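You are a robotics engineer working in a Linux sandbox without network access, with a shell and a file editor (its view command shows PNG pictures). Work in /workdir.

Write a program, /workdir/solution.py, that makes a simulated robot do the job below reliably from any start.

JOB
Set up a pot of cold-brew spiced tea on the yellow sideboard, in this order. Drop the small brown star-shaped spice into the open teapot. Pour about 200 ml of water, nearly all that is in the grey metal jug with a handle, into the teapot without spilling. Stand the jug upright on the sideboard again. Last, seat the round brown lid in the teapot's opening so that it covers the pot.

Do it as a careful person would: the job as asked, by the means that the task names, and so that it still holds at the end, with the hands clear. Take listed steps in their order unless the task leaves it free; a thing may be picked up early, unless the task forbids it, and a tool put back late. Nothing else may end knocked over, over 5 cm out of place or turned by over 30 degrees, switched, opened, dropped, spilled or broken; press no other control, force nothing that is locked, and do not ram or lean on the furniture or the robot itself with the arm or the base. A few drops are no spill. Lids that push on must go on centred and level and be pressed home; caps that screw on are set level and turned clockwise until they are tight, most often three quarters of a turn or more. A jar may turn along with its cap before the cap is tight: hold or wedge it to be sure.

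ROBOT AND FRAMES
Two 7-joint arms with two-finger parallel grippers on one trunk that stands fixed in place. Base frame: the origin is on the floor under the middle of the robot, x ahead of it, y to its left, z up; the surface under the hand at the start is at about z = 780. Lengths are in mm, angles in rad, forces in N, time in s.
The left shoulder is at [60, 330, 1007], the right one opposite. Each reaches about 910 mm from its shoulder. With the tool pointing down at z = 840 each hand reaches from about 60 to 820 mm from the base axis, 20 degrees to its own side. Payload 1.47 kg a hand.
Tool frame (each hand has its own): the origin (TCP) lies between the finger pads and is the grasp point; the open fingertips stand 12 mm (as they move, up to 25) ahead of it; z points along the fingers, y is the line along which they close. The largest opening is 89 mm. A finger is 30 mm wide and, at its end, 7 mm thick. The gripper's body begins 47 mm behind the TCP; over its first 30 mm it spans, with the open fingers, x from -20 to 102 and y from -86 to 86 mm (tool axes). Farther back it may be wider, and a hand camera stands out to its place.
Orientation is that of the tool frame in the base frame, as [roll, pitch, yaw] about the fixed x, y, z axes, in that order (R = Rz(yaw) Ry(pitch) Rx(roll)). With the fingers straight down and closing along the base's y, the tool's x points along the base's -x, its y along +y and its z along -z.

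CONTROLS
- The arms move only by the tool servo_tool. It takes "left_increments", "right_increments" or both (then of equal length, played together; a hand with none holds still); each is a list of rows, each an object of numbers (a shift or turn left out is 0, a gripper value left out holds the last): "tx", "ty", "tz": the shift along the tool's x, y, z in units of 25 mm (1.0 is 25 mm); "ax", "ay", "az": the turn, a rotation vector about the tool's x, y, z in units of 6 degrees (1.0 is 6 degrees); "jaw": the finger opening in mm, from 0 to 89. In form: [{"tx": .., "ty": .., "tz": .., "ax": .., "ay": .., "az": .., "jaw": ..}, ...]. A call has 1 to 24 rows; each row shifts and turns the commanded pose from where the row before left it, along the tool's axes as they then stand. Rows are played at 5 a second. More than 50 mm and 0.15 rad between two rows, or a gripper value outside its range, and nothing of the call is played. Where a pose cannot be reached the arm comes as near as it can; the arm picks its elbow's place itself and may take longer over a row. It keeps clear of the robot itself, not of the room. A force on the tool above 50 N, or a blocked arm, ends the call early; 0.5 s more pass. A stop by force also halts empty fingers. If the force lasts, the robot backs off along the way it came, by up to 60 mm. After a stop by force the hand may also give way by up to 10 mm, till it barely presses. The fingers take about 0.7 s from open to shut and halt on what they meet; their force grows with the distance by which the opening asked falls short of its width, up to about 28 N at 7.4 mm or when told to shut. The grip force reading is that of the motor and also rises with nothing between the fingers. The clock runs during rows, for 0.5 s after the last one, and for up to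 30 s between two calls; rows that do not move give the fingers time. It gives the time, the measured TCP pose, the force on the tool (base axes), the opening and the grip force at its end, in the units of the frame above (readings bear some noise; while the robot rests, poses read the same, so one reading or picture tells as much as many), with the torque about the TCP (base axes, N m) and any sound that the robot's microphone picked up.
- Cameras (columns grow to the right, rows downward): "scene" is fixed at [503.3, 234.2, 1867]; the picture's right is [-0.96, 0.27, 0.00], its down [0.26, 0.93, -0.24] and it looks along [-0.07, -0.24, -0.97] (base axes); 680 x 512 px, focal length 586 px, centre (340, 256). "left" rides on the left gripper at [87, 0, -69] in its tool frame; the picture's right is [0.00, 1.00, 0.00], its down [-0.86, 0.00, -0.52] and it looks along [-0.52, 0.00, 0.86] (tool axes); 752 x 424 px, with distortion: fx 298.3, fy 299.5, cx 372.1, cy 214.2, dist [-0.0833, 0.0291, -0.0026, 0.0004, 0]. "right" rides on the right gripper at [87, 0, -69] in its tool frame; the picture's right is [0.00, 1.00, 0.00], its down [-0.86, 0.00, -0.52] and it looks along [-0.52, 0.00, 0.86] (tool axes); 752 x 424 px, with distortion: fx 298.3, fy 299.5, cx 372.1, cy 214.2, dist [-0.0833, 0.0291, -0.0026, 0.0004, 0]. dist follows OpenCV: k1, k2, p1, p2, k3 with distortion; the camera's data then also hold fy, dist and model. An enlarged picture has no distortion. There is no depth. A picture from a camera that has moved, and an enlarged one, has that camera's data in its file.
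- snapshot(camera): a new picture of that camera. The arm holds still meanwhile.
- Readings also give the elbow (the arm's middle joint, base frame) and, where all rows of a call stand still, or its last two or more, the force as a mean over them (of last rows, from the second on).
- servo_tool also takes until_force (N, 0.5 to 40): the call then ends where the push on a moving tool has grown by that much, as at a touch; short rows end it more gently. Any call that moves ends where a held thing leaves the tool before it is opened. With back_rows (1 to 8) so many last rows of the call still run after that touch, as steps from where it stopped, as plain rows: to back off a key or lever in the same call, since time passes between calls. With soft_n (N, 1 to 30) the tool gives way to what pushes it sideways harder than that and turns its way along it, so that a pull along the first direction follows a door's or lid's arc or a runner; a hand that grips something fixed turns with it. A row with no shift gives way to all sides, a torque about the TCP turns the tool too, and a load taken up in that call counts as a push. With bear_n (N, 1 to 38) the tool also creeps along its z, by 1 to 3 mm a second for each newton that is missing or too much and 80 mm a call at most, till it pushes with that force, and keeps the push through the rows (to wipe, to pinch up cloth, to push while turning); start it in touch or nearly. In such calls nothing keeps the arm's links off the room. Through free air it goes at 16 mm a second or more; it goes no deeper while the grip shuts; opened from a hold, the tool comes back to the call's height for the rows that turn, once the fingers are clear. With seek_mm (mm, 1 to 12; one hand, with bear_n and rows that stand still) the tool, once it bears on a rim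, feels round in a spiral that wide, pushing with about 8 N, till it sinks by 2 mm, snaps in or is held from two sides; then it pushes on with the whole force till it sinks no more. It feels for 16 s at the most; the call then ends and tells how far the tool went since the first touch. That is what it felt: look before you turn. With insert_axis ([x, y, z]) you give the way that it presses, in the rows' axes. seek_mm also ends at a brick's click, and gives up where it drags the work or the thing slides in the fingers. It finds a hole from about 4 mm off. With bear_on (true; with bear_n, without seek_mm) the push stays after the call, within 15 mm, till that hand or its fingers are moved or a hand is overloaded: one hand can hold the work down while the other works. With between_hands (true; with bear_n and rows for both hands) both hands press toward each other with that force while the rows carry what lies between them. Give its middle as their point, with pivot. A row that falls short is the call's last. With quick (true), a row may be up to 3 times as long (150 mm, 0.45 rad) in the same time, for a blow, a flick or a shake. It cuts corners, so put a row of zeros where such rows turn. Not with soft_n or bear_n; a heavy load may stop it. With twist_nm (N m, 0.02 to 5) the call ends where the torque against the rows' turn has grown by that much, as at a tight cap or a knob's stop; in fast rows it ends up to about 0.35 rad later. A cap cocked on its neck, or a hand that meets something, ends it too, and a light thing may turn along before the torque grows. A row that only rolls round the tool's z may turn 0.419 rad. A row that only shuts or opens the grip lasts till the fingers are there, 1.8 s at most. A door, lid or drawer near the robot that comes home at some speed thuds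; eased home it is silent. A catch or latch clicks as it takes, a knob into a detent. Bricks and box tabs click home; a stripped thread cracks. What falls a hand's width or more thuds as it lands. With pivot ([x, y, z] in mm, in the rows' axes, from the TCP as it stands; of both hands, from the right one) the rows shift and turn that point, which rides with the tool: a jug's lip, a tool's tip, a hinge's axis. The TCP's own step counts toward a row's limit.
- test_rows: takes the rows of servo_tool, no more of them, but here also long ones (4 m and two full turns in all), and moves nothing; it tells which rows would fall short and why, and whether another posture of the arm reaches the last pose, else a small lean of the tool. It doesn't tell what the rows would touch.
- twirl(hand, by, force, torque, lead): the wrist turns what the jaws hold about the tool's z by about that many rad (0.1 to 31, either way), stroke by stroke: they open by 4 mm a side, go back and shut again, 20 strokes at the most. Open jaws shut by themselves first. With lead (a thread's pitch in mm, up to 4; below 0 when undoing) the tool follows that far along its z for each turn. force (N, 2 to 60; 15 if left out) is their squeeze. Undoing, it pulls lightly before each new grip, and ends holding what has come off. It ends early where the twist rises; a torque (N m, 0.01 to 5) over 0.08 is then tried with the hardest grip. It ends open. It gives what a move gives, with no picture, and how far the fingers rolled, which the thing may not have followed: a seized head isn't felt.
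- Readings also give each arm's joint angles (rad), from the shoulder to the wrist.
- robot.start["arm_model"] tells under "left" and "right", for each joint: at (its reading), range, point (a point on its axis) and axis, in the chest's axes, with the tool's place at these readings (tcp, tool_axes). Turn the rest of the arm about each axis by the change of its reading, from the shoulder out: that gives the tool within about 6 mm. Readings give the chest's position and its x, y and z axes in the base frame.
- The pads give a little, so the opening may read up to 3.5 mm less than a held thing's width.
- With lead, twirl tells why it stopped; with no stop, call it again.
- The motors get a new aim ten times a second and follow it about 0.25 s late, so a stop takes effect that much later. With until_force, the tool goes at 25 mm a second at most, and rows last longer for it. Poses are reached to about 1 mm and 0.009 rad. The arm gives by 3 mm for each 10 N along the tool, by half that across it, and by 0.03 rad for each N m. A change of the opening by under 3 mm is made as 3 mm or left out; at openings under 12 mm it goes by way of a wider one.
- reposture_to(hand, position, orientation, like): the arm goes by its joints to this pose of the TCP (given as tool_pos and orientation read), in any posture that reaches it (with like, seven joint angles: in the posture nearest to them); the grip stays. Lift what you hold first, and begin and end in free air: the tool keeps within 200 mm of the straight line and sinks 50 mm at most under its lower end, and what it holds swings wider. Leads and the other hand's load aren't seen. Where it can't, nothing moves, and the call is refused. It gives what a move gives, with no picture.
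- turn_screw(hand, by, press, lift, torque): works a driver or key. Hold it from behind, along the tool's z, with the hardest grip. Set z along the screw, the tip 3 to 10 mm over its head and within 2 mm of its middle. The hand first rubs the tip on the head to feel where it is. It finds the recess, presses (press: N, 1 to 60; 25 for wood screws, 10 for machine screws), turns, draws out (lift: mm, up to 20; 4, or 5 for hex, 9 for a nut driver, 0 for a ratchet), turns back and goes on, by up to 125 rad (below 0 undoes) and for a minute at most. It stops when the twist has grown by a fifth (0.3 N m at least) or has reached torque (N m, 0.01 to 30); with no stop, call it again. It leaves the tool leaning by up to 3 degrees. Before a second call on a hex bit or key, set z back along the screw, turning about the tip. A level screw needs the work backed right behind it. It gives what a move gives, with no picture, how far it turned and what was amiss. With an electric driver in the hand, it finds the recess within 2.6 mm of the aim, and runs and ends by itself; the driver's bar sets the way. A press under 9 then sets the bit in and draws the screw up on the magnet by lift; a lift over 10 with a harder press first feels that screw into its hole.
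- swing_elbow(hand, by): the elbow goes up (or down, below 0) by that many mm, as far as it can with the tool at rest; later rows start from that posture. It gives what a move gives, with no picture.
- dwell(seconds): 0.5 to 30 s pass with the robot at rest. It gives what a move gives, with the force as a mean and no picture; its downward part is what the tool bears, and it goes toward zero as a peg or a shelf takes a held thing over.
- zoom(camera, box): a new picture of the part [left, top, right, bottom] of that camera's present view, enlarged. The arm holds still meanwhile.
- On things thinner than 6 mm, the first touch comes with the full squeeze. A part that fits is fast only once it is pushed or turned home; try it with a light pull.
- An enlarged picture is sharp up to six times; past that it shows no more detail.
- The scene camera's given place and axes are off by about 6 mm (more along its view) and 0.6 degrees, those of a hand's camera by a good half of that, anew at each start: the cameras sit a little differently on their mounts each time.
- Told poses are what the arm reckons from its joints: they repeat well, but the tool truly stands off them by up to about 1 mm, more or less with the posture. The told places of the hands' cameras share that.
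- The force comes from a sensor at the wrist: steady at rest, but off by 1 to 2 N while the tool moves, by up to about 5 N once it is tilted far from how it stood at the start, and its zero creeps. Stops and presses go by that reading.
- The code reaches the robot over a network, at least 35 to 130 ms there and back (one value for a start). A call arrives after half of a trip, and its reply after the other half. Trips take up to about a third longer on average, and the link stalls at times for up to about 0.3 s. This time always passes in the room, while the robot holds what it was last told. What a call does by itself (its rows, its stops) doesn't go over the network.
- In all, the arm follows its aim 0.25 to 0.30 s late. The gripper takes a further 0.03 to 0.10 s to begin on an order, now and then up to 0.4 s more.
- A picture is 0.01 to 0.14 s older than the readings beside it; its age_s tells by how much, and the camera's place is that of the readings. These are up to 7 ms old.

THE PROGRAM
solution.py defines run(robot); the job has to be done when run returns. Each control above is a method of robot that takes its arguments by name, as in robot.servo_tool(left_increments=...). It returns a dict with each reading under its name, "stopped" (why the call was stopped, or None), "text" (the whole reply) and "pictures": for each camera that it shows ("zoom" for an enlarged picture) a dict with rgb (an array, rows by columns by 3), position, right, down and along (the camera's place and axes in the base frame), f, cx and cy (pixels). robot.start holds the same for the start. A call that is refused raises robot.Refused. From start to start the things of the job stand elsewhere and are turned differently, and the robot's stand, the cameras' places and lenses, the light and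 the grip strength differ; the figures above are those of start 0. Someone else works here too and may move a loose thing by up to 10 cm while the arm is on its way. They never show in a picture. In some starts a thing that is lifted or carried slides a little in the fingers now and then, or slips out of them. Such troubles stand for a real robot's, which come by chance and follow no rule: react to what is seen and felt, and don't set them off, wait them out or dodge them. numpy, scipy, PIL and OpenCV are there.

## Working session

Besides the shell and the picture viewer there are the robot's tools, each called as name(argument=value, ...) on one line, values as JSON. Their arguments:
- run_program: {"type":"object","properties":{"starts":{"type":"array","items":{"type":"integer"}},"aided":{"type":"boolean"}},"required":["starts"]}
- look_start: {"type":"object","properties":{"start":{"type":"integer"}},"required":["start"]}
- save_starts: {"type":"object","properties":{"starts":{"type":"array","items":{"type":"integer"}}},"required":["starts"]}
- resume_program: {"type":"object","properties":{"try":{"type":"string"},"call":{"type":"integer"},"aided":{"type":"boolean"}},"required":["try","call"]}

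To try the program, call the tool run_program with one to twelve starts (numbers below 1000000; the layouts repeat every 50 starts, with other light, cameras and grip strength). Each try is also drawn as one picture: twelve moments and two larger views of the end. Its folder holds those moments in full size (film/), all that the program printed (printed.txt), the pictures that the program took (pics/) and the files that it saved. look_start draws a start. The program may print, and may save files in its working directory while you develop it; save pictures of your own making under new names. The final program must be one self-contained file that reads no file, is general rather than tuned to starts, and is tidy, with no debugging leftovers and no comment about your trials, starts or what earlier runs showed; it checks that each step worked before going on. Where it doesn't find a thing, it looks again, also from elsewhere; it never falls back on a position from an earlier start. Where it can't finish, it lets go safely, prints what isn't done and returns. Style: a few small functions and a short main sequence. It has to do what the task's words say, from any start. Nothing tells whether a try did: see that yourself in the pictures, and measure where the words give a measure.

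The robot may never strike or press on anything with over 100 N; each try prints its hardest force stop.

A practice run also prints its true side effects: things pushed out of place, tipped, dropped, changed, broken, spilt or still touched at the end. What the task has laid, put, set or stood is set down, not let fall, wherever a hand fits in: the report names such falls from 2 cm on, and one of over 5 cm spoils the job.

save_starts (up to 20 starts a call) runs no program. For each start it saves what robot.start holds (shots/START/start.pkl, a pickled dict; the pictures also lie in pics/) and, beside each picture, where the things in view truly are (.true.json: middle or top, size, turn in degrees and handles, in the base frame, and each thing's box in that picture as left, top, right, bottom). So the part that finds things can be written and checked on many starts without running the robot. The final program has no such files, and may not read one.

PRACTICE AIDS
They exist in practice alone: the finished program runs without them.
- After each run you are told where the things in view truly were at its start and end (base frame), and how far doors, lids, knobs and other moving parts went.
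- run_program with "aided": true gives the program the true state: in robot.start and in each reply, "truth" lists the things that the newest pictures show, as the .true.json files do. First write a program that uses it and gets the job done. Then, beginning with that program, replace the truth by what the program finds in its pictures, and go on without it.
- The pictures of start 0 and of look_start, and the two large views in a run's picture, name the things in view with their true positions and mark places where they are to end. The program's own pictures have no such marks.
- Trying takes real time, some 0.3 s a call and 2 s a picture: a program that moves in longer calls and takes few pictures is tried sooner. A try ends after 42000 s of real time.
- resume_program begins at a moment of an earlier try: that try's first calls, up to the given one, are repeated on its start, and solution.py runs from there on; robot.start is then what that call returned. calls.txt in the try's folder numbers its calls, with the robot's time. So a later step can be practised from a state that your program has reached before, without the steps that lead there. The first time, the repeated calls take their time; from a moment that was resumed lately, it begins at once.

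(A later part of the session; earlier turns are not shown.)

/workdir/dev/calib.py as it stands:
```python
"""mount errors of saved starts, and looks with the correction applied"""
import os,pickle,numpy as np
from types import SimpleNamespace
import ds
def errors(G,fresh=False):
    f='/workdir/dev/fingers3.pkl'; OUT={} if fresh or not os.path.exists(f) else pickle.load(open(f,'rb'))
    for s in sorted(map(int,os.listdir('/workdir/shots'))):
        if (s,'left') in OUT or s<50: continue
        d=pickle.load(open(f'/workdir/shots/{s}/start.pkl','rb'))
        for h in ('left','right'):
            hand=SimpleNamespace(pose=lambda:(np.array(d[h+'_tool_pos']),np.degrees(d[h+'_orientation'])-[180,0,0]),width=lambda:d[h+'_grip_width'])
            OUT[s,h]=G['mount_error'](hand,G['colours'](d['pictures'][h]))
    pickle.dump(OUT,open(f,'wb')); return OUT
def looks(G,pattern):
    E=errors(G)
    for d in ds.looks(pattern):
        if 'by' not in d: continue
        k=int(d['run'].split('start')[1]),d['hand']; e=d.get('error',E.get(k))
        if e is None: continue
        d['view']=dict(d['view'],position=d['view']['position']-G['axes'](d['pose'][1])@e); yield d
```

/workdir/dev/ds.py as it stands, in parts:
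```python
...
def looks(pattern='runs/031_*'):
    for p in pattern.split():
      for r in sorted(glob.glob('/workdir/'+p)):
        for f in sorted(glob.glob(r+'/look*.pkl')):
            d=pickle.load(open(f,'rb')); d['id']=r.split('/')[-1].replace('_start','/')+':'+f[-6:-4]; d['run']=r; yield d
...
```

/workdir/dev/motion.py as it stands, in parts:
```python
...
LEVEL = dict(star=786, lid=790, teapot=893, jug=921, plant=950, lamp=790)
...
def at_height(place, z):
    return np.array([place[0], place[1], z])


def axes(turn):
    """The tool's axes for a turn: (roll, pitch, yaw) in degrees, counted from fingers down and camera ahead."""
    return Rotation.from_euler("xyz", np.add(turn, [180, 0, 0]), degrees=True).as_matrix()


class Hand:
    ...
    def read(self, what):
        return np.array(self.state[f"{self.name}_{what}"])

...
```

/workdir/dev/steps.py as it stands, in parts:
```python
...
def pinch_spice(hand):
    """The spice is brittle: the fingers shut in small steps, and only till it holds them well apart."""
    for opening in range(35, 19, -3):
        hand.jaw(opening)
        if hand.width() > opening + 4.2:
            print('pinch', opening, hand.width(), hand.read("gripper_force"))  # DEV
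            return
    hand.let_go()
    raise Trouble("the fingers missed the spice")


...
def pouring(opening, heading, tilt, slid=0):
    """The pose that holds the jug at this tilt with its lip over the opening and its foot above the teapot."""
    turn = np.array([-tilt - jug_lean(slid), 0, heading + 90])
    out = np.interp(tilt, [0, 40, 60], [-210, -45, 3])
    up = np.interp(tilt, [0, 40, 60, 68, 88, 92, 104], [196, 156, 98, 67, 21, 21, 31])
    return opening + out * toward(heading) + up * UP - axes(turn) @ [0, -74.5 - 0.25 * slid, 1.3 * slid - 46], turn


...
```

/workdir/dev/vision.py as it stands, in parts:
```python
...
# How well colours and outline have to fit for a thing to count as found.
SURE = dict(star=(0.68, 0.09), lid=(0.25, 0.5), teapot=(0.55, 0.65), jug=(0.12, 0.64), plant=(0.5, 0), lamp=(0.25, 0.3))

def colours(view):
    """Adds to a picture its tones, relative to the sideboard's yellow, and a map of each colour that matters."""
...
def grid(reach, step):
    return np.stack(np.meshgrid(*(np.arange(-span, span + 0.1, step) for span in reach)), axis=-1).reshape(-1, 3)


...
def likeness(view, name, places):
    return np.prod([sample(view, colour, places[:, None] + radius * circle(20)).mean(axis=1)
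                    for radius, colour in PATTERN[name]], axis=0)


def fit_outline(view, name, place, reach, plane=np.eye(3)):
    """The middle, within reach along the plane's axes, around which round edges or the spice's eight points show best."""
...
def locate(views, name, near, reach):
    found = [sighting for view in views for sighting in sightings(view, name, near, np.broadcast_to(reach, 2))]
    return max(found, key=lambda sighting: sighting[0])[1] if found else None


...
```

```bash
cd /workdir && cat dev/hooks.py dev/exp_pour.py dev/lk.py dev/drops.py; ls runs | tail -12; ls runs/050_start118; cat runs/050_start118/printed.txt | tail -40
```

```text
# ---- development hooks ----
import pickle, sys
np.set_printoptions(precision=1, suppress=True, linewidth=200)
TRUE, LOG = {}, []
def _places(things):
    T = {t['name']: t for t in things}; o = {}
    if 'pewter jug' in T: j = T['pewter jug']; o['jug'] = (np.array(j['centre']) - 23.5 * toward(j['yaw']) + [0, 0, 71], j['yaw'], j['tilt'], np.array(j['centre']))
    if 'teapot' in T: j = T['teapot']; o['teapot'] = (np.array(j['centre']) + 3.7 * toward(j['yaw']) + [0, 0, 60], j['yaw'], j['tilt'])
    if 'teapot lid' in T: j = T['teapot lid']; o['lid'] = (np.array(j['centre']) - [0, 0, 10], j['yaw'], j['tilt'])
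    if 'star anise' in T: j = T['star anise']; o['star'] = (np.array(j['centre']) + [0, 0, 2], j['yaw'], j['tilt'])
    if 'yellow sideboard top' in T:
        b = np.array(T['yellow sideboard top']['top']); o['lamp'] = (b + [5, -675, 10], 0, 0); o['plant'] = (b + [-55, 25, 170], 0, 0)
    return o
def look(self):
    reply = self.robot.snapshot(camera=self.name); view = reply['pictures'][self.name]
    if not TRUE: TRUE.update(_places(self.robot.start.get('truth', [])))
    now = _places(reply.get('truth', []))
        if k in TRUE and np.linalg.norm(v[0] - TRUE[k][0]) > 4 and not (k == 'star' and 805 < TRUE[k][0][2] < 820):
            p, t = self.pose(); c = v[0] if k != 'jug' else v[3]
            if np.linalg.norm(c - p) < 110 and v[0][2] > LEVEL[k] + 8 and k != 'teapot': print('   [held]', k, (c - p) @ axes(t), 'tilt', v[2], 'turn', t[:2], 'w', self.width(), 't', self.state['t'])
            else: print('   [truth]', k, TRUE[k][0], '->', v[0], 'yaw', TRUE[k][1], v[1], 'tilt', v[2], 't', self.state['t'])
    TRUE.update(now)
    f = sys._getframe(1)
    pickle.dump(dict(view=view, true=dict(TRUE), seen=list(now), hand=self.name, pose=self.pose(), width=float(self.read('grip_width')), by=f.f_code.co_name, error=self.mount,
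                     up=f.f_back.f_code.co_name, name=f.f_locals.get('name')), open(f'look{len(LOG):02d}.pkl', 'wb'))
    LOG.append(1)
    return colours(dict(view, position=view['position'] - axes(self.pose()[1]) @ self.mount))
Hand.look = look
_play = Hand.play
def play(self, rows, **guard):
    s = _play(self, rows, **guard)
    if s and 'as much as was asked' not in s: print('   [stop]', self.state['t'], s)
    return s
Hand.play = play

ARMLOG = []; SPLIT = 24
_play2 = Hand.play
def play2(self, rows, **guard):
    s = None
    n = SPLIT if self.name == 'right' and not guard and not (len(rows) == 24 and abs(self.pose()[1][0]) > 50) else 24
    for first in range(0, len(rows), n):
        s = _play2(self, rows[first:first + n], **guard)
        f = sys._getframe(1); chain = []
        while f and len(chain) < 4: chain.append(f.f_code.co_name); f = f.f_back
        ARMLOG.append(dict(t=self.state['t'], hand=self.name, q=self.read('joint angles'), elbow=self.read('elbow'), pose=self.pose(), by=chain))
        pickle.dump(dict(log=ARMLOG, true=TRUE, model={k: self.robot.start[k] for k in ('arm_model', 'chest axes', 'chest position')}), open('arm.pkl', 'wb'))
        if s: break
    return s
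Hand.play = play2

_travel = Hand.travel
def travel(self, place, turn):
    t0 = self.state['t']; _travel(self, place, turn)
    q = np.degrees(self.read('joint angles'))
    ARMLOG.append(dict(t=self.state['t'], hand=self.name, q=self.read('joint angles'), elbow=self.read('elbow'), pose=self.pose(), by=['', 'travel', sys._getframe(1).f_code.co_name]))
    if abs(q[2]) > 30 or abs(self.pose()[1][2] - turn[2]) > 5 or 'row' in self.state['text'][:80]: print('   [travel]', self.name, place, np.array(turn), q, self.state['text'][:100])
Hand.travel = travel

_survey = survey
def survey(hands, *needed):
    n = len(LOG); s = _survey(hands, *needed)
    if 'teapot' in TRUE:
        print('   [survey]', len(LOG) - n, ' '.join(f"{k} {np.linalg.norm((v[0] - TRUE[k][0])[:2]):.0f}" + (f"/{wrap(v[1] - TRUE[k][1]):.0f}d" if k == 'jug' else f"/{wrap(2 * (v[1] - TRUE[k][1])) / 2:.0f}d" if k == 'teapot' else '') for k, v in s.items() if k in TRUE))
    return s


def run(robot):
    hands = [Hand(robot, "left"), Hand(robot, "right")]
    done = SimpleNamespace(dropped=False, poured=0.0)
    attempt(hands, pour_water, done)
    scene = {"teapot": (at_height(TRUE['teapot'][0], 893), 0)}
    sight_teapot(hands[0], scene, [0, 0, 200], (0, -20, hands[0].bearing(scene['teapot'][0])))
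import sys,pickle,glob,numpy as np,cv2
from PIL import Image
def sheet(files,out,n=3,k=0.75):
    ims=[]
    for f in files:
        d=pickle.load(open(f,'rb')); im=d['view']['rgb'].copy()
        im=cv2.resize(im,None,fx=k,fy=k,interpolation=cv2.INTER_AREA)
        cv2.putText(im,f"{f.split('/')[-2][4:]} {f[-6:-4]} {d['by']} {d['name']} {d['hand'][0]}",(5,15),0,0.5,(0,255,0),1)
        ims.append(im)
    while len(ims)%n: ims.append(np.zeros_like(ims[0]))
    Image.fromarray(np.vstack([np.hstack(ims[i:i+n]) for i in range(0,len(ims),n)])).save(out)
if __name__=='__main__':
    sheet(sys.argv[2:],sys.argv[1])
import sys; sys.path.insert(0,'/workdir/dev')
from ds import *
ims=[];seen=set()
for d in looks(sys.argv[1]):
    if d.get('by')=='sight_teapot' and d['up'] in('seat_lid','run') and d['run'] not in seen:
        seen.add(d['run']); ims.append(label(patch(d['view'],d['true']['teapot'][0],100,.5,np.diag([-1,-1,1])),d['id']))
sheet(ims,'/tmp/a.png',4)
045_start116
045_start117
048_start110
048_start113
048_start116
048_start117
049_start113
049_start114
050_start118
050_start119
050_start120
050_start121
arm.pkl
calls.txt
film
film.png
look00.pkl
look01.pkl
look02.pkl
look03.pkl
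look04.pkl
look05.pkl
look06.pkl
look07.pkl
look08.pkl
look09.pkl
look10.pkl
look11.pkl
look12.pkl
look13.pkl
look14.pkl
look15.pkl
look16.pkl
look17.pkl
pics
printed.txt
solution.py
   [survey] 3 star 3 lid 3 teapot 1/0d jug 2/1d plant 18 lamp 1
heading -9 pinch [ 0.   0.  28.5] handle 6
   [truth] jug [322.6 -44.  921. ] -> [322.7 -48.3 924. ] yaw 5.0 8.0 tilt 6 t 39.4
   [held] jug [ 18.5 -32.8  28.8] tilt 6 turn [-0.5  0.4] w 9.6 t 47.4
   [held] jug [ 19.4 -32.7  29.2] tilt 7 turn [-0.  -0.4] w 9.6 t 50.6
   [held] jug [ 19.1 -33.4  29. ] tilt 60 turn [-66.6   0. ] w 9.3 t 56.3
POURED 1.83 slid 0
put back [-0.5  0.3  1.3] [ 0.1  0.1 -2.8]
   [truth] jug [ 666.    25.9 1071. ] -> [313.1 -45.3 921. ] yaw 70.0 13.0 tilt 0 t 89.1
Traceback (most recent call last):
  File "solution.py", line 703, in run
    sight_teapot(hands[0], scene, [0, 0, 200], (0, -20, hands[0].bearing(scene['teapot'][0])))
    ~~~~~~~~~~~~^^^^^^^^^^^^^^^^^^^^^^^^^^^^^^^^^^^^^^^^^^^^^^^^^^^^^^^^^^^^^^^^^^^^^^^^^^^^^^
  File "solution.py", line 410, in sight_teapot
    raise Trouble("the teapot's opening was not found")
<run_path>.Trouble: the teapot's opening was not found
```

```bash
cd /workdir && ls runs/050_start121 | tr '\n' ' '; python3 dev/lk.py /tmp/a.png runs/050_start118/look1[4-7].pkl $(ls runs/050_start121/look*.pkl | tail -4) $(ls runs/050_start120/look*.pkl | tail -1); cat dev/ds.py
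```

```text
arm.pkl calls.txt film film.png look00.pkl look01.pkl look02.pkl look03.pkl look04.pkl look05.pkl look06.pkl look07.pkl look08.pkl look09.pkl look10.pkl look11.pkl look12.pkl look13.pkl look14.pkl look15.pkl look16.pkl look17.pkl pics printed.txt solution.py import pickle,glob,numpy as np,cv2
from PIL import Image
np.set_printoptions(precision=2,suppress=True,linewidth=200)
def looks(pattern='runs/031_*'):
    for p in pattern.split():
      for r in sorted(glob.glob('/workdir/'+p)):
        for f in sorted(glob.glob(r+'/look*.pkl')):
            d=pickle.load(open(f,'rb')); d['id']=r.split('/')[-1].replace('_start','/')+':'+f[-6:-4]; d['run']=r; yield d
def sheet(ims,out,n):
    ims=list(ims)
    while len(ims)%n: ims.append(np.zeros_like(ims[0]))
    Image.fromarray(np.vstack([np.hstack(ims[i:i+n]) for i in range(0,len(ims),n)])).save(out)
def label(im,t,y=12):
    im=np.ascontiguousarray(im); cv2.putText(im,t,(2,y),0,0.4,(0,255,0),1); return im
def proj(view,P):
    P=P-view['position']; z=P@view['along']; x=P@view['right']/z; y=P@view['down']/z
    k1,k2,p1,p2,k3=view['dist']; r=x*x+y*y; g=1+k1*r+k2*r*r+k3*r**3
    x,y=x*g+2*p1*x*y+p2*(r+2*x*x),y*g+p1*(r+2*y*y)+2*p2*x*y
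    return np.stack([view['cx']+view['f']*x,view['cy']+view['fy']*y],-1).astype(np.float32)
def patch(view,c,half,step,A=np.eye(3),img=None):
    g=np.arange(-half,half+step/2,step); P=c+g[:,None,None]*A[:,0]+g[None,:,None]*A[:,1]
    return cv2.remap(view['rgb'] if img is None else img,proj(view,P),None,cv2.INTER_LINEAR)
```

View /tmp/a.png

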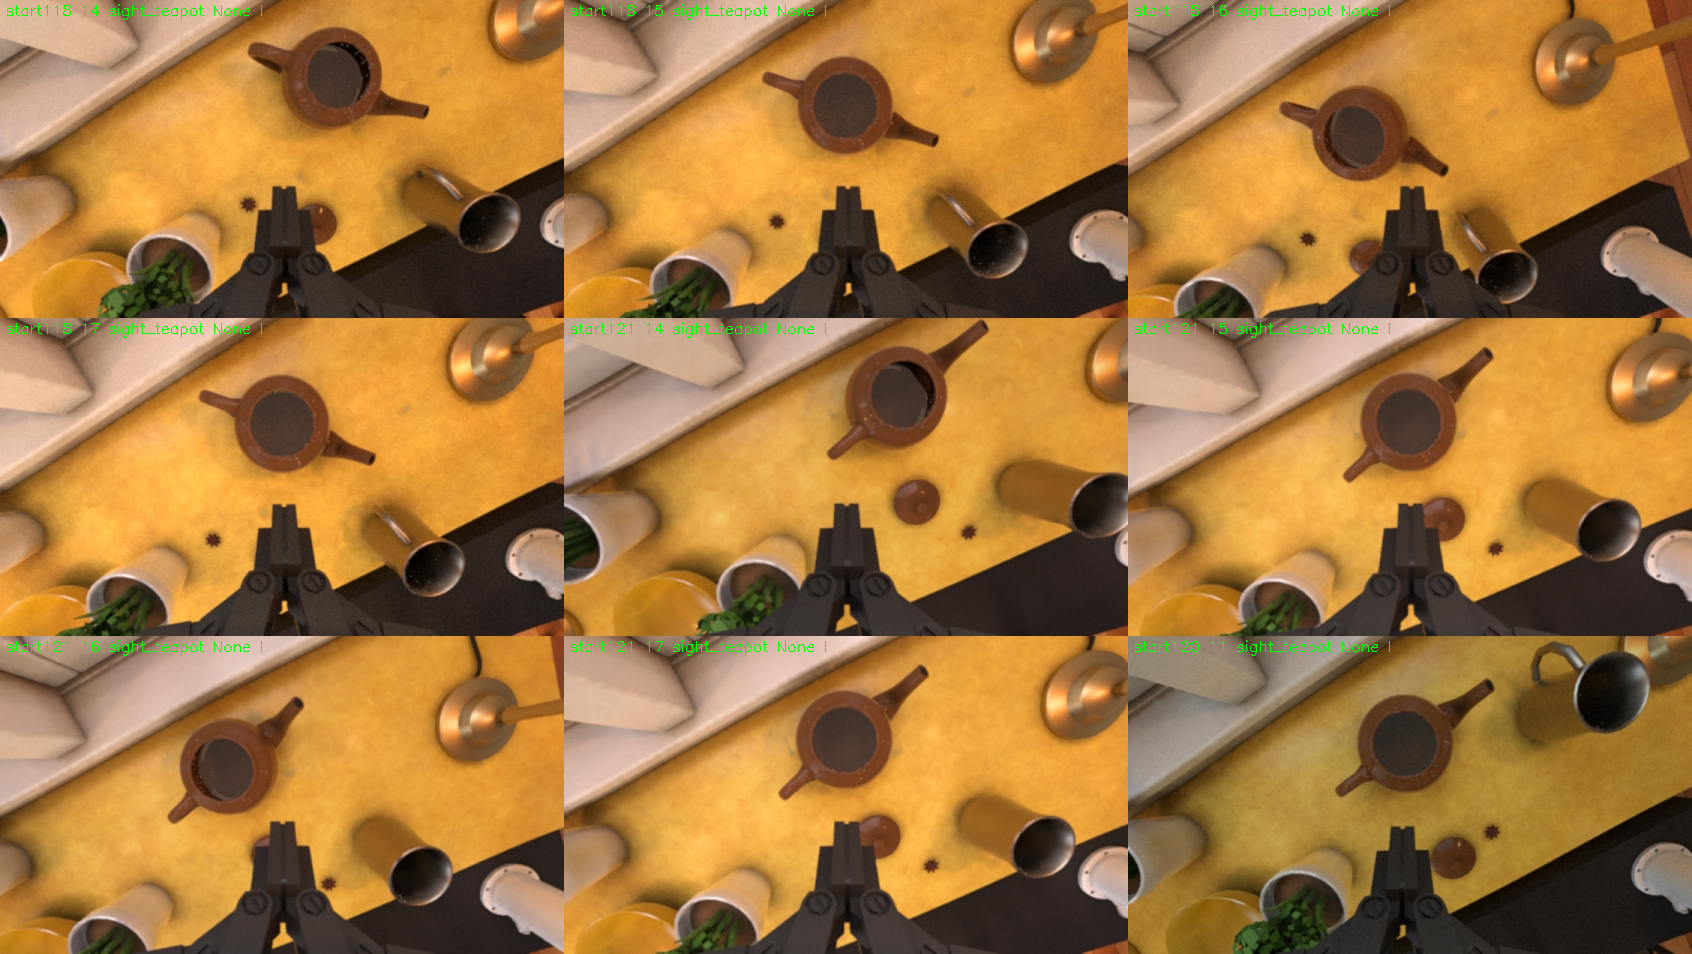

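```bash
cd /workdir && cat dev/ev12.py; cat > dev/ev13.py <<'E'
import sys; sys.path.insert(0,'/workdir/dev')
from ds import *
exec(open('/workdir/dev/motion.py').read()+open('/workdir/dev/vision.py').read())
for d in looks(sys.argv[1]):
    if d.get('by') not in ('sight_teapot','seat_lid'): continue
    if 'error' not in d: continue
    v=colours(dict(d['view'],position=d['view']['position']-axes(d['pose'][1])@d['error']))
    t=at_height(d['true']['teapot'][0],893)
    lid=d['true'].get('lid',[np.zeros(3)])[0]
    closed=np.linalg.norm(lid-t)<15
    if d['by']=='seat_lid' and not closed: continue
    p,o=fit_outline(v,'teapot',t,(8,8,6))
    print(d['id'],d['by'],d['up'],'CLOSED' if closed else '', 'col %.2f out %.2f'%(likeness(v,'teapot',p[None])[0],o),p-t, 'found',locate([v],'teapot',t,130) is not None)
E
python3 dev/ev13.py 'runs/044_* runs/045_* runs/048_* runs/049_* runs/050_*'
```

```text
import sys; sys.path.insert(0,'/workdir/dev')
from ds import *
import calib
exec(open('/workdir/dev/motion.py').read()+open('/workdir/dev/vision.py').read())
def lid_grip(lid, turn): return lid + 24 * UP - 16 * axes(turn)[:, 2]
E=[]
for d in calib.looks(globals(),sys.argv[1]):
    place,turn=d['pose']; A=axes(turn)
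    if d['by']=='close_in': pick=(0,round(turn[1]/8)*8,turn[2])
    if d['by'] in ('rim_depth','jug_slide') and d['id']>'044':
        view=colours(d['view'])
        middles = grid((0, 5, 26), 0.5) + [0, -35, -26]
        arc=39 * np.array([toward(angle) for angle in range(-36, 37, 3)]); arc[:,2]=0.1*arc[:,1]
        edge = middles[:, None] + arc
        outside, inside = (sample(view, "tones", place + (edge + step * UP) @ A.T)[..., 1] for step in (1, -1))
        fit = np.tanh(2 * (outside - inside)).mean(axis=1); m=middles[fit.argmax()]
        extra=''
        if turn[0]<-50:
            c=at_height(d['true']['teapot'][0],893); ring=circle(72); u=proj(view,c+38.5*ring); ok=(u[:,0]>3)&(u[:,1]<420)
            k=contrast(view,(c+36*ring)[None],(c+41*ring)[None])[0]
            extra=np.percentile(wrap(np.arange(72)*5-turn[2]+90)[ok],[0,100]),k[ok].mean().round(2)
        print(d['id'],m,'%.2f %.2f'%(fit.max(),fit[abs(middles[:,2]-m[2])>3].max()),d['width'],(d['true']['jug'][3]-place)@A,d['true']['jug'][2],'diff %.1f'%(((d['true']['jug'][3]-place)@A)[2]-m[2]),*extra)
    if d['by']=='seat_lid' and place[2]<850 or d['by']=='sight_teapot' and d['up']=='seat_lid':
        view=colours(d['view']); plane=A@axes(pick).T; nom=place-plane@lid_grip(np.zeros(3),pick)
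        m,o=fit_outline(view,'lid',nom,(10,8,10),plane); true=d['true']['lid'][0]+10*UP-10*plane[:,2]
        if np.linalg.norm(true-nom)<15: E.append(np.r_[(m-true)@A,(true-nom)@A,o,place[2]>850])
E=np.array(E)
for k in (0,1): print(E[E[:,7]==k].mean(0),E[E[:,7]==k].std(0),E[E[:,7]==k].min(0),E[E[:,7]==k].max(0),sep='\n')
048/110:05 sight_teapot drop_spice  col 1.00 out 1.00 [0.  0.5 3. ] found True
048/110:18 sight_teapot pour_water  col 0.99 out 1.00 [ 2.  -4.5 -4.5] found True
048/110:29 sight_teapot seat_lid  col 0.96 out 0.79 [-0.5  2.   4. ] found True
048/110:30 seat_lid attempt CLOSED col 0.02 out 0.23 [-5.  1.  8.] found False
048/113:05 sight_teapot drop_spice  col 1.00 out 1.00 [ 1.   0.5 -1. ] found True
048/113:18 sight_teapot pour_water  col 0.92 out 1.00 [ 2.  -2.5 -3.5] found True
048/113:28 sight_teapot seat_lid  col 0.99 out 0.76 [0.  0.5 1. ] found True
048/113:29 seat_lid attempt CLOSED col 0.03 out 0.25 [-5.5  0.   7.5] found False
048/116:05 sight_teapot drop_spice  col 0.99 out 1.00 [-2.  1.  0.] found True
048/116:18 sight_teapot pour_water  col 1.00 out 1.00 [ 1. -3. -5.] found True
048/116:34 sight_teapot seat_lid  col 0.97 out 0.81 [-2.   1.   1.5] found True
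048/116:35 seat_lid attempt CLOSED col 0.01 out 0.23 [-10.    2.5   8. ] found False
048/117:05 sight_teapot drop_spice  col 0.99 out 1.00 [-1.5  0.   2. ] found True
048/117:25 sight_teapot pour_water  col 0.99 out 1.00 [ 1.  -3.5 -4. ] found True
048/117:35 sight_teapot seat_lid  col 0.99 out 0.76 [-1.5  0.5  2.5] found True
048/117:36 seat_lid attempt CLOSED col 0.00 out 0.24 [-5.  -1.5  8. ] found False
050/118:07 sight_teapot pour_water  col 1.00 out 1.00 [ 2.5 -4.5 -6. ] found True
050/118:11 sight_teapot run  col 0.99 out 0.59 [-1.   0.   2.5] found False
050/118:12 sight_teapot run  col 0.98 out 0.71 [-1.5  0.   4. ] found True
050/118:13 sight_teapot run  col 0.99 out 0.59 [-1.5  0.5  4.5] found False
050/118:14 sight_teapot run  col 1.00 out 0.74 [-1.   0.   0.5] found True
050/118:15 sight_teapot run  col 0.99 out 0.59 [-1.  0.  3.] found False
050/118:16 sight_teapot run  col 0.88 out 0.70 [-0.5 -0.5  1.5] found True
050/118:17 sight_teapot run  col 0.99 out 0.60 [-1.5  0.   3.5] found False
050/119:07 sight_teapot pour_water  col 1.00 out 1.00 [ 1.5 -3.  -5.5] found True
050/119:11 sight_teapot run  col 0.97 out 0.80 [-1.  0.  4.] found True
050/120:07 sight_teapot pour_water  col 1.00 out 1.00 [ 2.5 -4.  -6. ] found True
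050/120:11 sight_teapot run  col 0.98 out 0.69 [1.5 2.  4.5] found True
050/121:07 sight_teapot pour_water  col 1.00 out 0.99 [ 0.5 -1.  -6. ] found True
050/121:11 sight_teapot run  col 1.00 out 0.63 [-1.5  2.5  2.5] found False
050/121:12 sight_teapot run  col 0.99 out 0.74 [-2.  2.  3.] found True
050/121:13 sight_teapot run  col 0.98 out 0.64 [-1.5  2.5  2.5] found False
050/121:14 sight_teapot run  col 1.00 out 0.74 [-1.   2.  -0.5] found True
050/121:15 sight_teapot run  col 1.00 out 0.62 [-1.5  2.5  2. ] found False
050/121:16 sight_teapot run  col 0.97 out 0.74 [-1.   2.   1.5] found True
050/121:17 sight_teapot run  col 1.00 out 0.61 [-1.5  2.5  2.5] found False
```

```bash
cd /workdir && cat dev/ev11.py dev/calib.py; ls runs | wc -l; du -sh runs; df -h /workdir | tail -1
```

```text
"""survey: scores of the true things and of the best false candidates"""
import sys; sys.path.insert(0,'/workdir/dev')
from ds import *
import calib,collections
exec(open('/workdir/dev/motion.py').read()+open('/workdir/dev/vision.py').read())
if len(sys.argv)>2: exec(open(sys.argv[2]).read())
def cands(view,name):
    places = at_height((475,-40), LEVEL[name]) + grid((325,520, 0), 5)
    fit = likeness(view, name, places)
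    for _ in range(5):
        rough = places[fit.argmax()]
        fit[np.linalg.norm(places - rough, axis=1) < 35] = 0
        place, outline = fit_outline(view, name, rough, (6, 6, 0) if name == "star" else (8, 8, 6))
        colour, ray = likeness(view, name, place[None])[0], place - view["position"]
        yield colour,outline, place + ray * (LEVEL[name] - place[2]) / ray[2]
T=collections.defaultdict(dict); F=collections.defaultdict(list); n=collections.Counter()
for d in calib.looks(globals(),sys.argv[1]):
    if d['by']!='survey': continue
    if d['hand']=='left' and abs(d['pose'][0][1]-150)<5: n[d['run']]+=1
    if n[d['run']] not in (1,4): continue
    v=colours(d['view'])
    for name in LEVEL:
        if name not in d['true']: continue
        c=d['true'][name][0]; there=abs(c[2]-LEVEL[name])<7 and d['true'][name][2]<3; key=d['id'][:-3],n[d['run']]
        if there: T[name].setdefault(key,[])
        for col,o,p in cands(v,name):
            e=np.linalg.norm((p-c)[:2])
            if there and e<(40 if name=='plant' else 20): T[name][key].append((col,o,e))
            elif e>60: F[name].append((col,o,d['id'],p.round()))
for name in LEVEL:
    S=SURE[name]; m=lambda x:min(x[0]/S[0],x[1]/(S[1]+1e-9))
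    B=sorted([(max(L,key=m) if L else (0,0,0))+(k,) for k,L in T[name].items()],key=m)
    print(name,S,len(B),'err',np.percentile([b[2] for b in B],[50,90,100]))
    for b in B[:3]+sorted(B)[:3]: print('   true  %.2f %.2f %.0f'%b[:3],b[3])
    for b in sorted(F[name],key=m)[-4:]: print('   false %.2f %.2f'%b[:2],*b[2:])
pickle.dump((T,F),open('/tmp/tf.pkl','wb'))
"""mount errors of saved starts, and looks with the correction applied"""
import os,pickle,numpy as np
from types import SimpleNamespace
import ds
def errors(G,fresh=False):
    f='/workdir/dev/fingers3.pkl'; OUT={} if fresh or not os.path.exists(f) else pickle.load(open(f,'rb'))
    for s in sorted(map(int,os.listdir('/workdir/shots'))):
        if (s,'left') in OUT or s<50: continue
        d=pickle.load(open(f'/workdir/shots/{s}/start.pkl','rb'))
        for h in ('left','right'):
            hand=SimpleNamespace(pose=lambda:(np.array(d[h+'_tool_pos']),np.degrees(d[h+'_orientation'])-[180,0,0]),width=lambda:d[h+'_grip_width'])
            OUT[s,h]=G['mount_error'](hand,G['colours'](d['pictures'][h]))
    pickle.dump(OUT,open(f,'wb')); return OUT
def looks(G,pattern):
    E=errors(G)
    for d in ds.looks(pattern):
        if 'by' not in d: continue
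        k=int(d['run'].split('start')[1]),d['hand']; e=d.get('error',E.get(k))
        if e is None: continue
        d['view']=dict(d['view'],position=d['view']['position']-G['axes'](d['pose'][1])@e); yield d
108
2.3G	runs
/dev/vda        252G  4.2G   78G   6% /
```

```bash
cd /workdir && python3 dev/drops.py 'runs/050_* runs/048_* runs/044_*'
```

```text
(no output)
```

View /tmp/a.png

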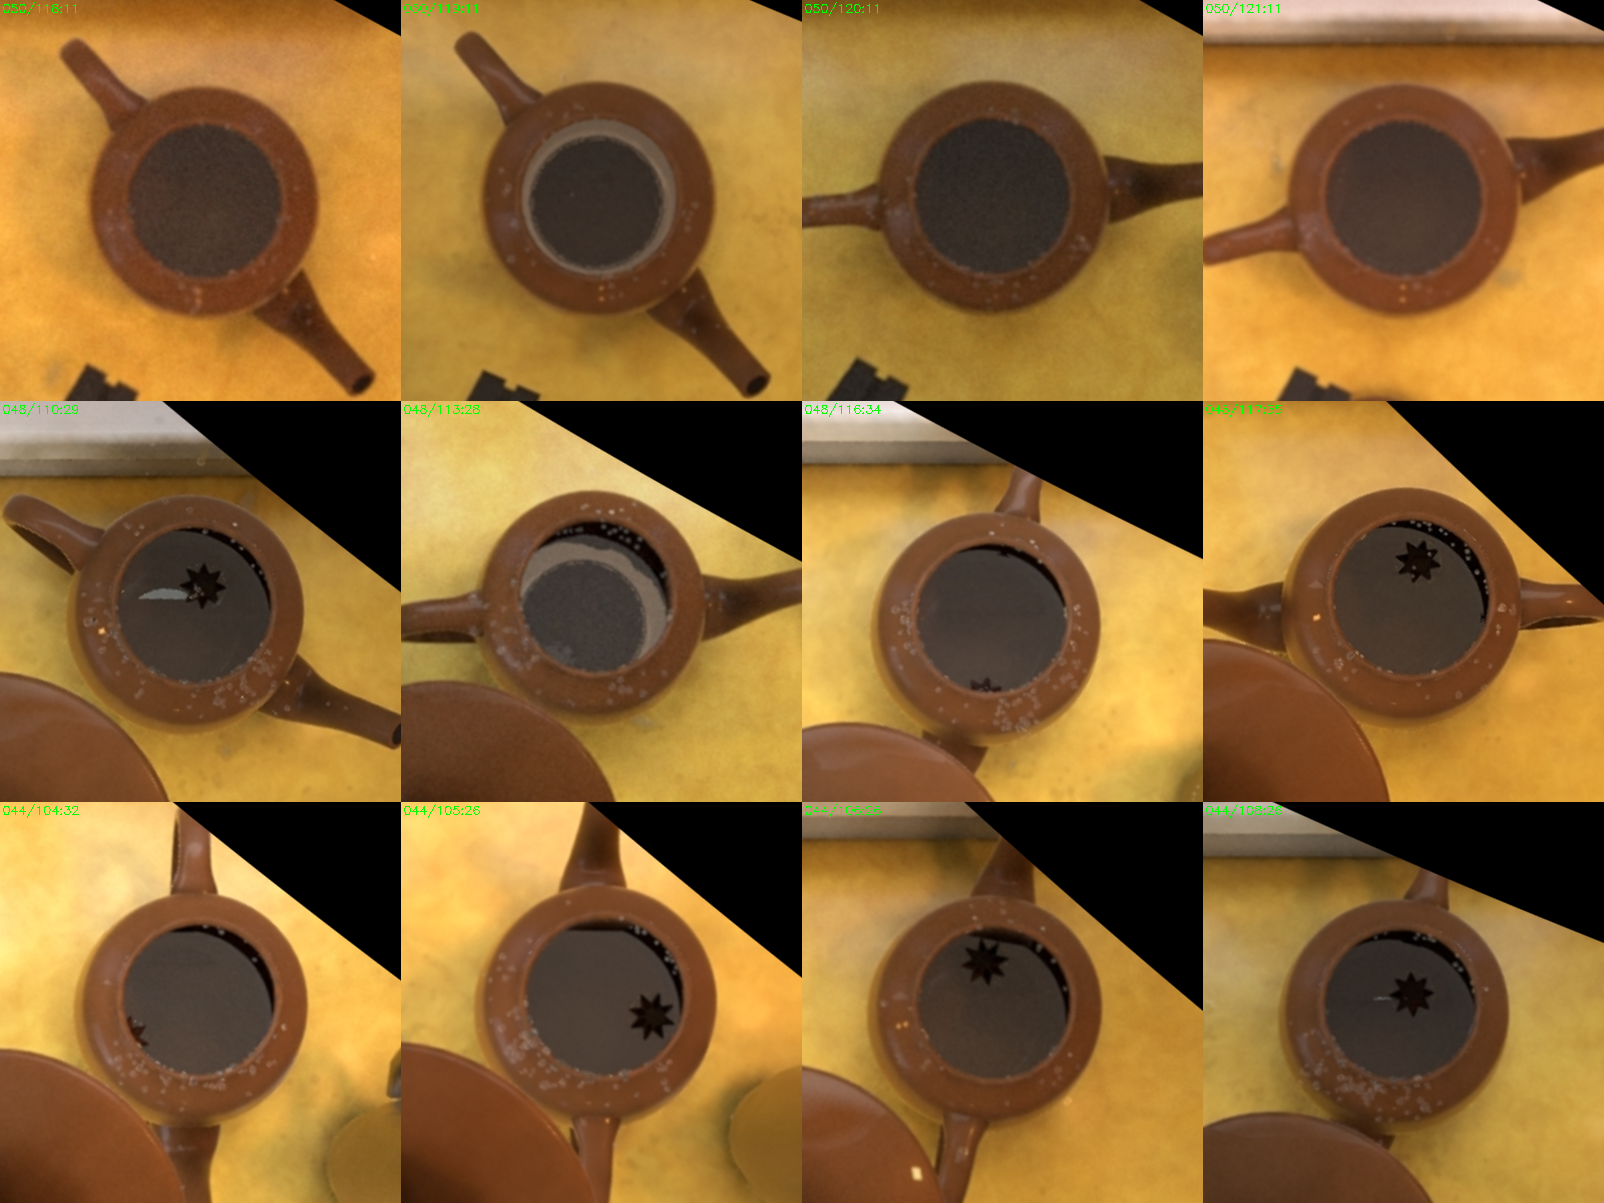

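```bash
cd /workdir && cat > dev/ev14.py <<'E'
"""teapot: true and false candidates in all kinds of looks"""
import sys; sys.path.insert(0,'/workdir/dev')
from ds import *
import calib,collections
exec(open('/workdir/dev/motion.py').read()+open('/workdir/dev/vision.py').read())
def cands(view,name,near,reach):
    places = at_height(near, LEVEL[name]) + grid((*reach, 0), 5)
    fit = likeness(view, name, places)
    for _ in range(5):
        rough = places[fit.argmax()]
        fit[np.linalg.norm(places - rough, axis=1) < 35] = 0
        place, outline = fit_outline(view, name, rough, (6, 6, 0) if name == "star" else (8, 8, 6))
        colour, ray = likeness(view, name, place[None])[0], place - view["position"]
        yield colour,outline, place + ray * (LEVEL[name] - place[2]) / ray[2]
T=[];F=[]
for d in calib.looks(globals(),sys.argv[1]):
    if d['by'] not in ('survey','sight_teapot'): continue
    v=colours(d['view']); c=d['true']['teapot'][0]
    a=((475,-50),(325,495)) if d['by']=='survey' else (c,(130,130))
    for col,o,p in cands(v,'teapot',*a):
        e=np.linalg.norm((p-c)[:2])
        (T if e<15 else F).append((col,o,e,d['id'],d['by']))
pickle.dump((T,F),open('/tmp/tf14.pkl','wb'))
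print(len(T),len(F))
for b in sorted(T)[:12]: print('true by colour %.2f %.2f %.0f'%b[:3],*b[3:])
for b in sorted(T,key=lambda b:b[1])[:12]: print('true by outline %.2f %.2f %.0f'%b[:3],*b[3:])
for b in sorted(F)[-12:]: print('false by colour %.2f %.2f %.0f'%b[:3],*b[3:])
for b in sorted(F,key=lambda b:b[0]*b[1])[-8:]: print('false by product %.2f %.2f %.0f'%b[:3],*b[3:])
E
time python3 dev/ev14.py 'runs/03[1-9]_* runs/04[0-9]_* runs/050_*'
```

```text
586 2384
true by colour 0.20 0.37 14 037/109:16 sight_teapot
true by colour 0.37 0.57 3 045/116:49 survey
true by colour 0.43 0.69 3 031/77:22 survey
true by colour 0.44 0.70 3 031/77:28 survey
true by colour 0.45 0.72 3 031/77:16 survey
true by colour 0.54 0.74 3 031/77:15 survey
true by colour 0.55 0.75 3 031/77:21 survey
true by colour 0.60 0.76 4 031/77:27 survey
true by colour 0.78 0.81 4 045/113:36 survey
true by colour 0.79 0.85 1 045/113:30 survey
true by colour 0.80 0.76 2 044/105:21 survey
true by colour 0.80 0.84 1 045/113:33 survey
true by outline 0.20 0.37 14 037/109:16 sight_teapot
true by outline 0.37 0.57 3 045/116:49 survey
true by outline 0.99 0.59 1 050/118:15 sight_teapot
true by outline 0.99 0.59 1 050/118:11 sight_teapot
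true by outline 0.99 0.59 1 050/118:13 sight_teapot
true by outline 0.99 0.60 1 050/118:17 sight_teapot
true by outline 1.00 0.61 3 050/121:17 sight_teapot
true by outline 1.00 0.62 3 050/121:15 sight_teapot
true by outline 1.00 0.63 3 050/121:11 sight_teapot
true by outline 0.98 0.64 3 050/121:13 sight_teapot
true by outline 0.98 0.67 1 037/105:47 survey
true by outline 0.97 0.68 1 037/105:20 survey
false by colour 0.50 0.31 438 045/116:49 survey
false by colour 0.51 0.27 412 045/116:31 survey
false by colour 0.55 0.31 158 037/105:26 sight_teapot
false by colour 0.55 0.21 297 045/116:45 survey
false by colour 0.55 0.28 436 045/116:55 survey
false by colour 0.57 0.18 278 045/116:39 survey
false by colour 0.58 0.56 527 050/118:01 survey
false by colour 0.60 0.18 411 045/116:43 survey
false by colour 0.61 0.21 410 045/116:37 survey
false by colour 0.68 0.20 404 045/116:31 survey
false by colour 0.71 0.21 280 045/116:27 survey
false by colour 0.71 0.21 280 045/116:33 survey
false by product 0.44 0.58 427 037/104:22 survey
false by product 0.45 0.57 428 044/104:01 survey
false by product 0.45 0.58 427 037/104:40 survey
false by product 0.45 0.57 426 037/104:01 survey
false by product 0.44 0.58 428 037/104:28 survey
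false by product 0.46 0.58 428 044/104:27 survey
false by product 0.49 0.56 427 037/105:28 survey
false by product 0.58 0.56 527 050/118:01 survey
real	0m53.240s
user	0m52.907s
sys	0m1.989s
```

```bash
cd /workdir && python3 dev/lk.py /tmp/a.png runs/050_start118/look01.pkl runs/044_start104/look27.pkl runs/031_start77/look22.pkl runs/031_start77/look15.pkl runs/045_start116/look49.pkl runs/045_start116/look27.pkl
```

```text
(no output)
```

View /tmp/a.png

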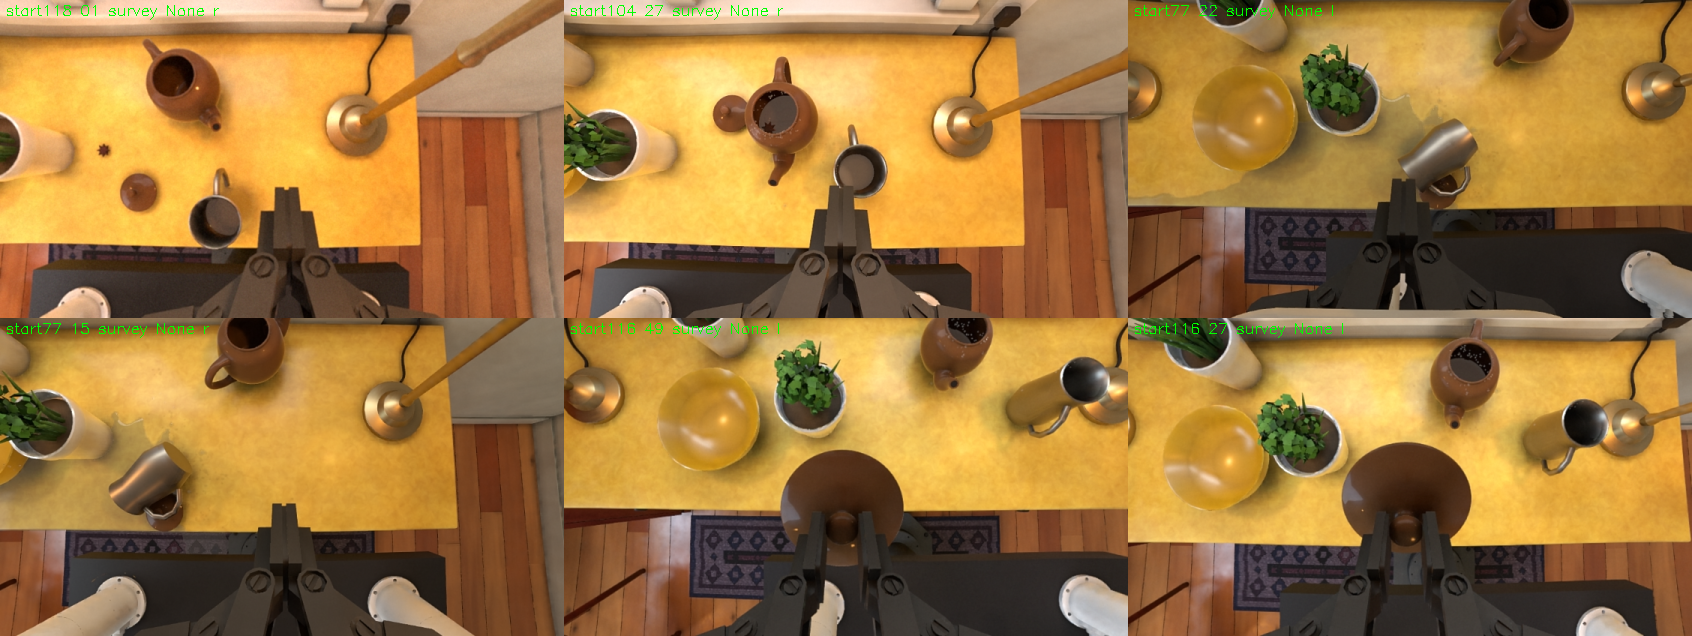

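```bash
cd /workdir && sed -i 's/teapot=(0.55, 0.65)/teapot=(0.66, 0.42)/' dev/vision.py && sed -i 's/\[-210, -45, 3\]/[-210, -42, 12]/' dev/steps.py && grep -h "^pinch" runs/0[34]*/printed.txt | sort | uniq -c; grep -n "jaw" runs/048_start110/calls.txt | head -20
```

```text
      1 pinch 23 27.6 14.9
      1 pinch 23 28.0 12.1
      1 pinch 23 28.0 13.5
      1 pinch 23 28.0 13.9
      1 pinch 23 28.1 14.4
      1 pinch 23 28.4 17.0
      1 pinch 23 28.4 17.1
      1 pinch 23 28.5 15.2
      1 pinch 23 28.8 17.1
      1 pinch 23 28.9 17.6
      1 pinch 23 29.2 14.9
      1 pinch 23 29.2 16.1
      1 pinch 23 29.3 14.6
      1 pinch 23 29.5 19.8
      1 pinch 23 29.5 20.4
      1 pinch 23 29.6 20.2
      1 pinch 23 29.7 14.1
      1 pinch 23 29.7 15.5
      1 pinch 26 30.3 11.2
      1 pinch 26 30.4 10.2
      1 pinch 26 30.4 11.0
      1 pinch 26 30.4 8.0
      1 pinch 26 30.4 8.4
      1 pinch 26 31.6 2.1
      1 pinch 26.0 28.9 6.9
      1 pinch 27.5 29.3 4.3
      1 pinch 27.5 30.0 5.9
      1 pinch 27.5 30.4 6.0
      1 pinch 29.0 29.6 1.5
      1 pinch 29.0 30.8 3.1
      1 pinch 29.0 30.8 3.9
      1 pinch 30.5 29.6 21.1
      1 pinch 30.5 30.8 0.0
      1 pinch 30.5 31.1 1.5
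      1 pinch 30.5 31.2 0.7
      1 pinch 32.0 31.6 0.0
      1 pinch 32.0 31.8 0.4
      1 pinch 32.0 31.8 0.7
      1 pinch 32.0 31.9 0.1
```

```bash
cd /workdir && sed -i 's/opening + 4.2/opening + 3.6/' dev/steps.py && cat dev/motion.py dev/vision.py dev/steps.py dev/hooks.py > solution.py && python3 -c "import ast;ast.parse(open('solution.py').read())"
```

```text
(no output)
```

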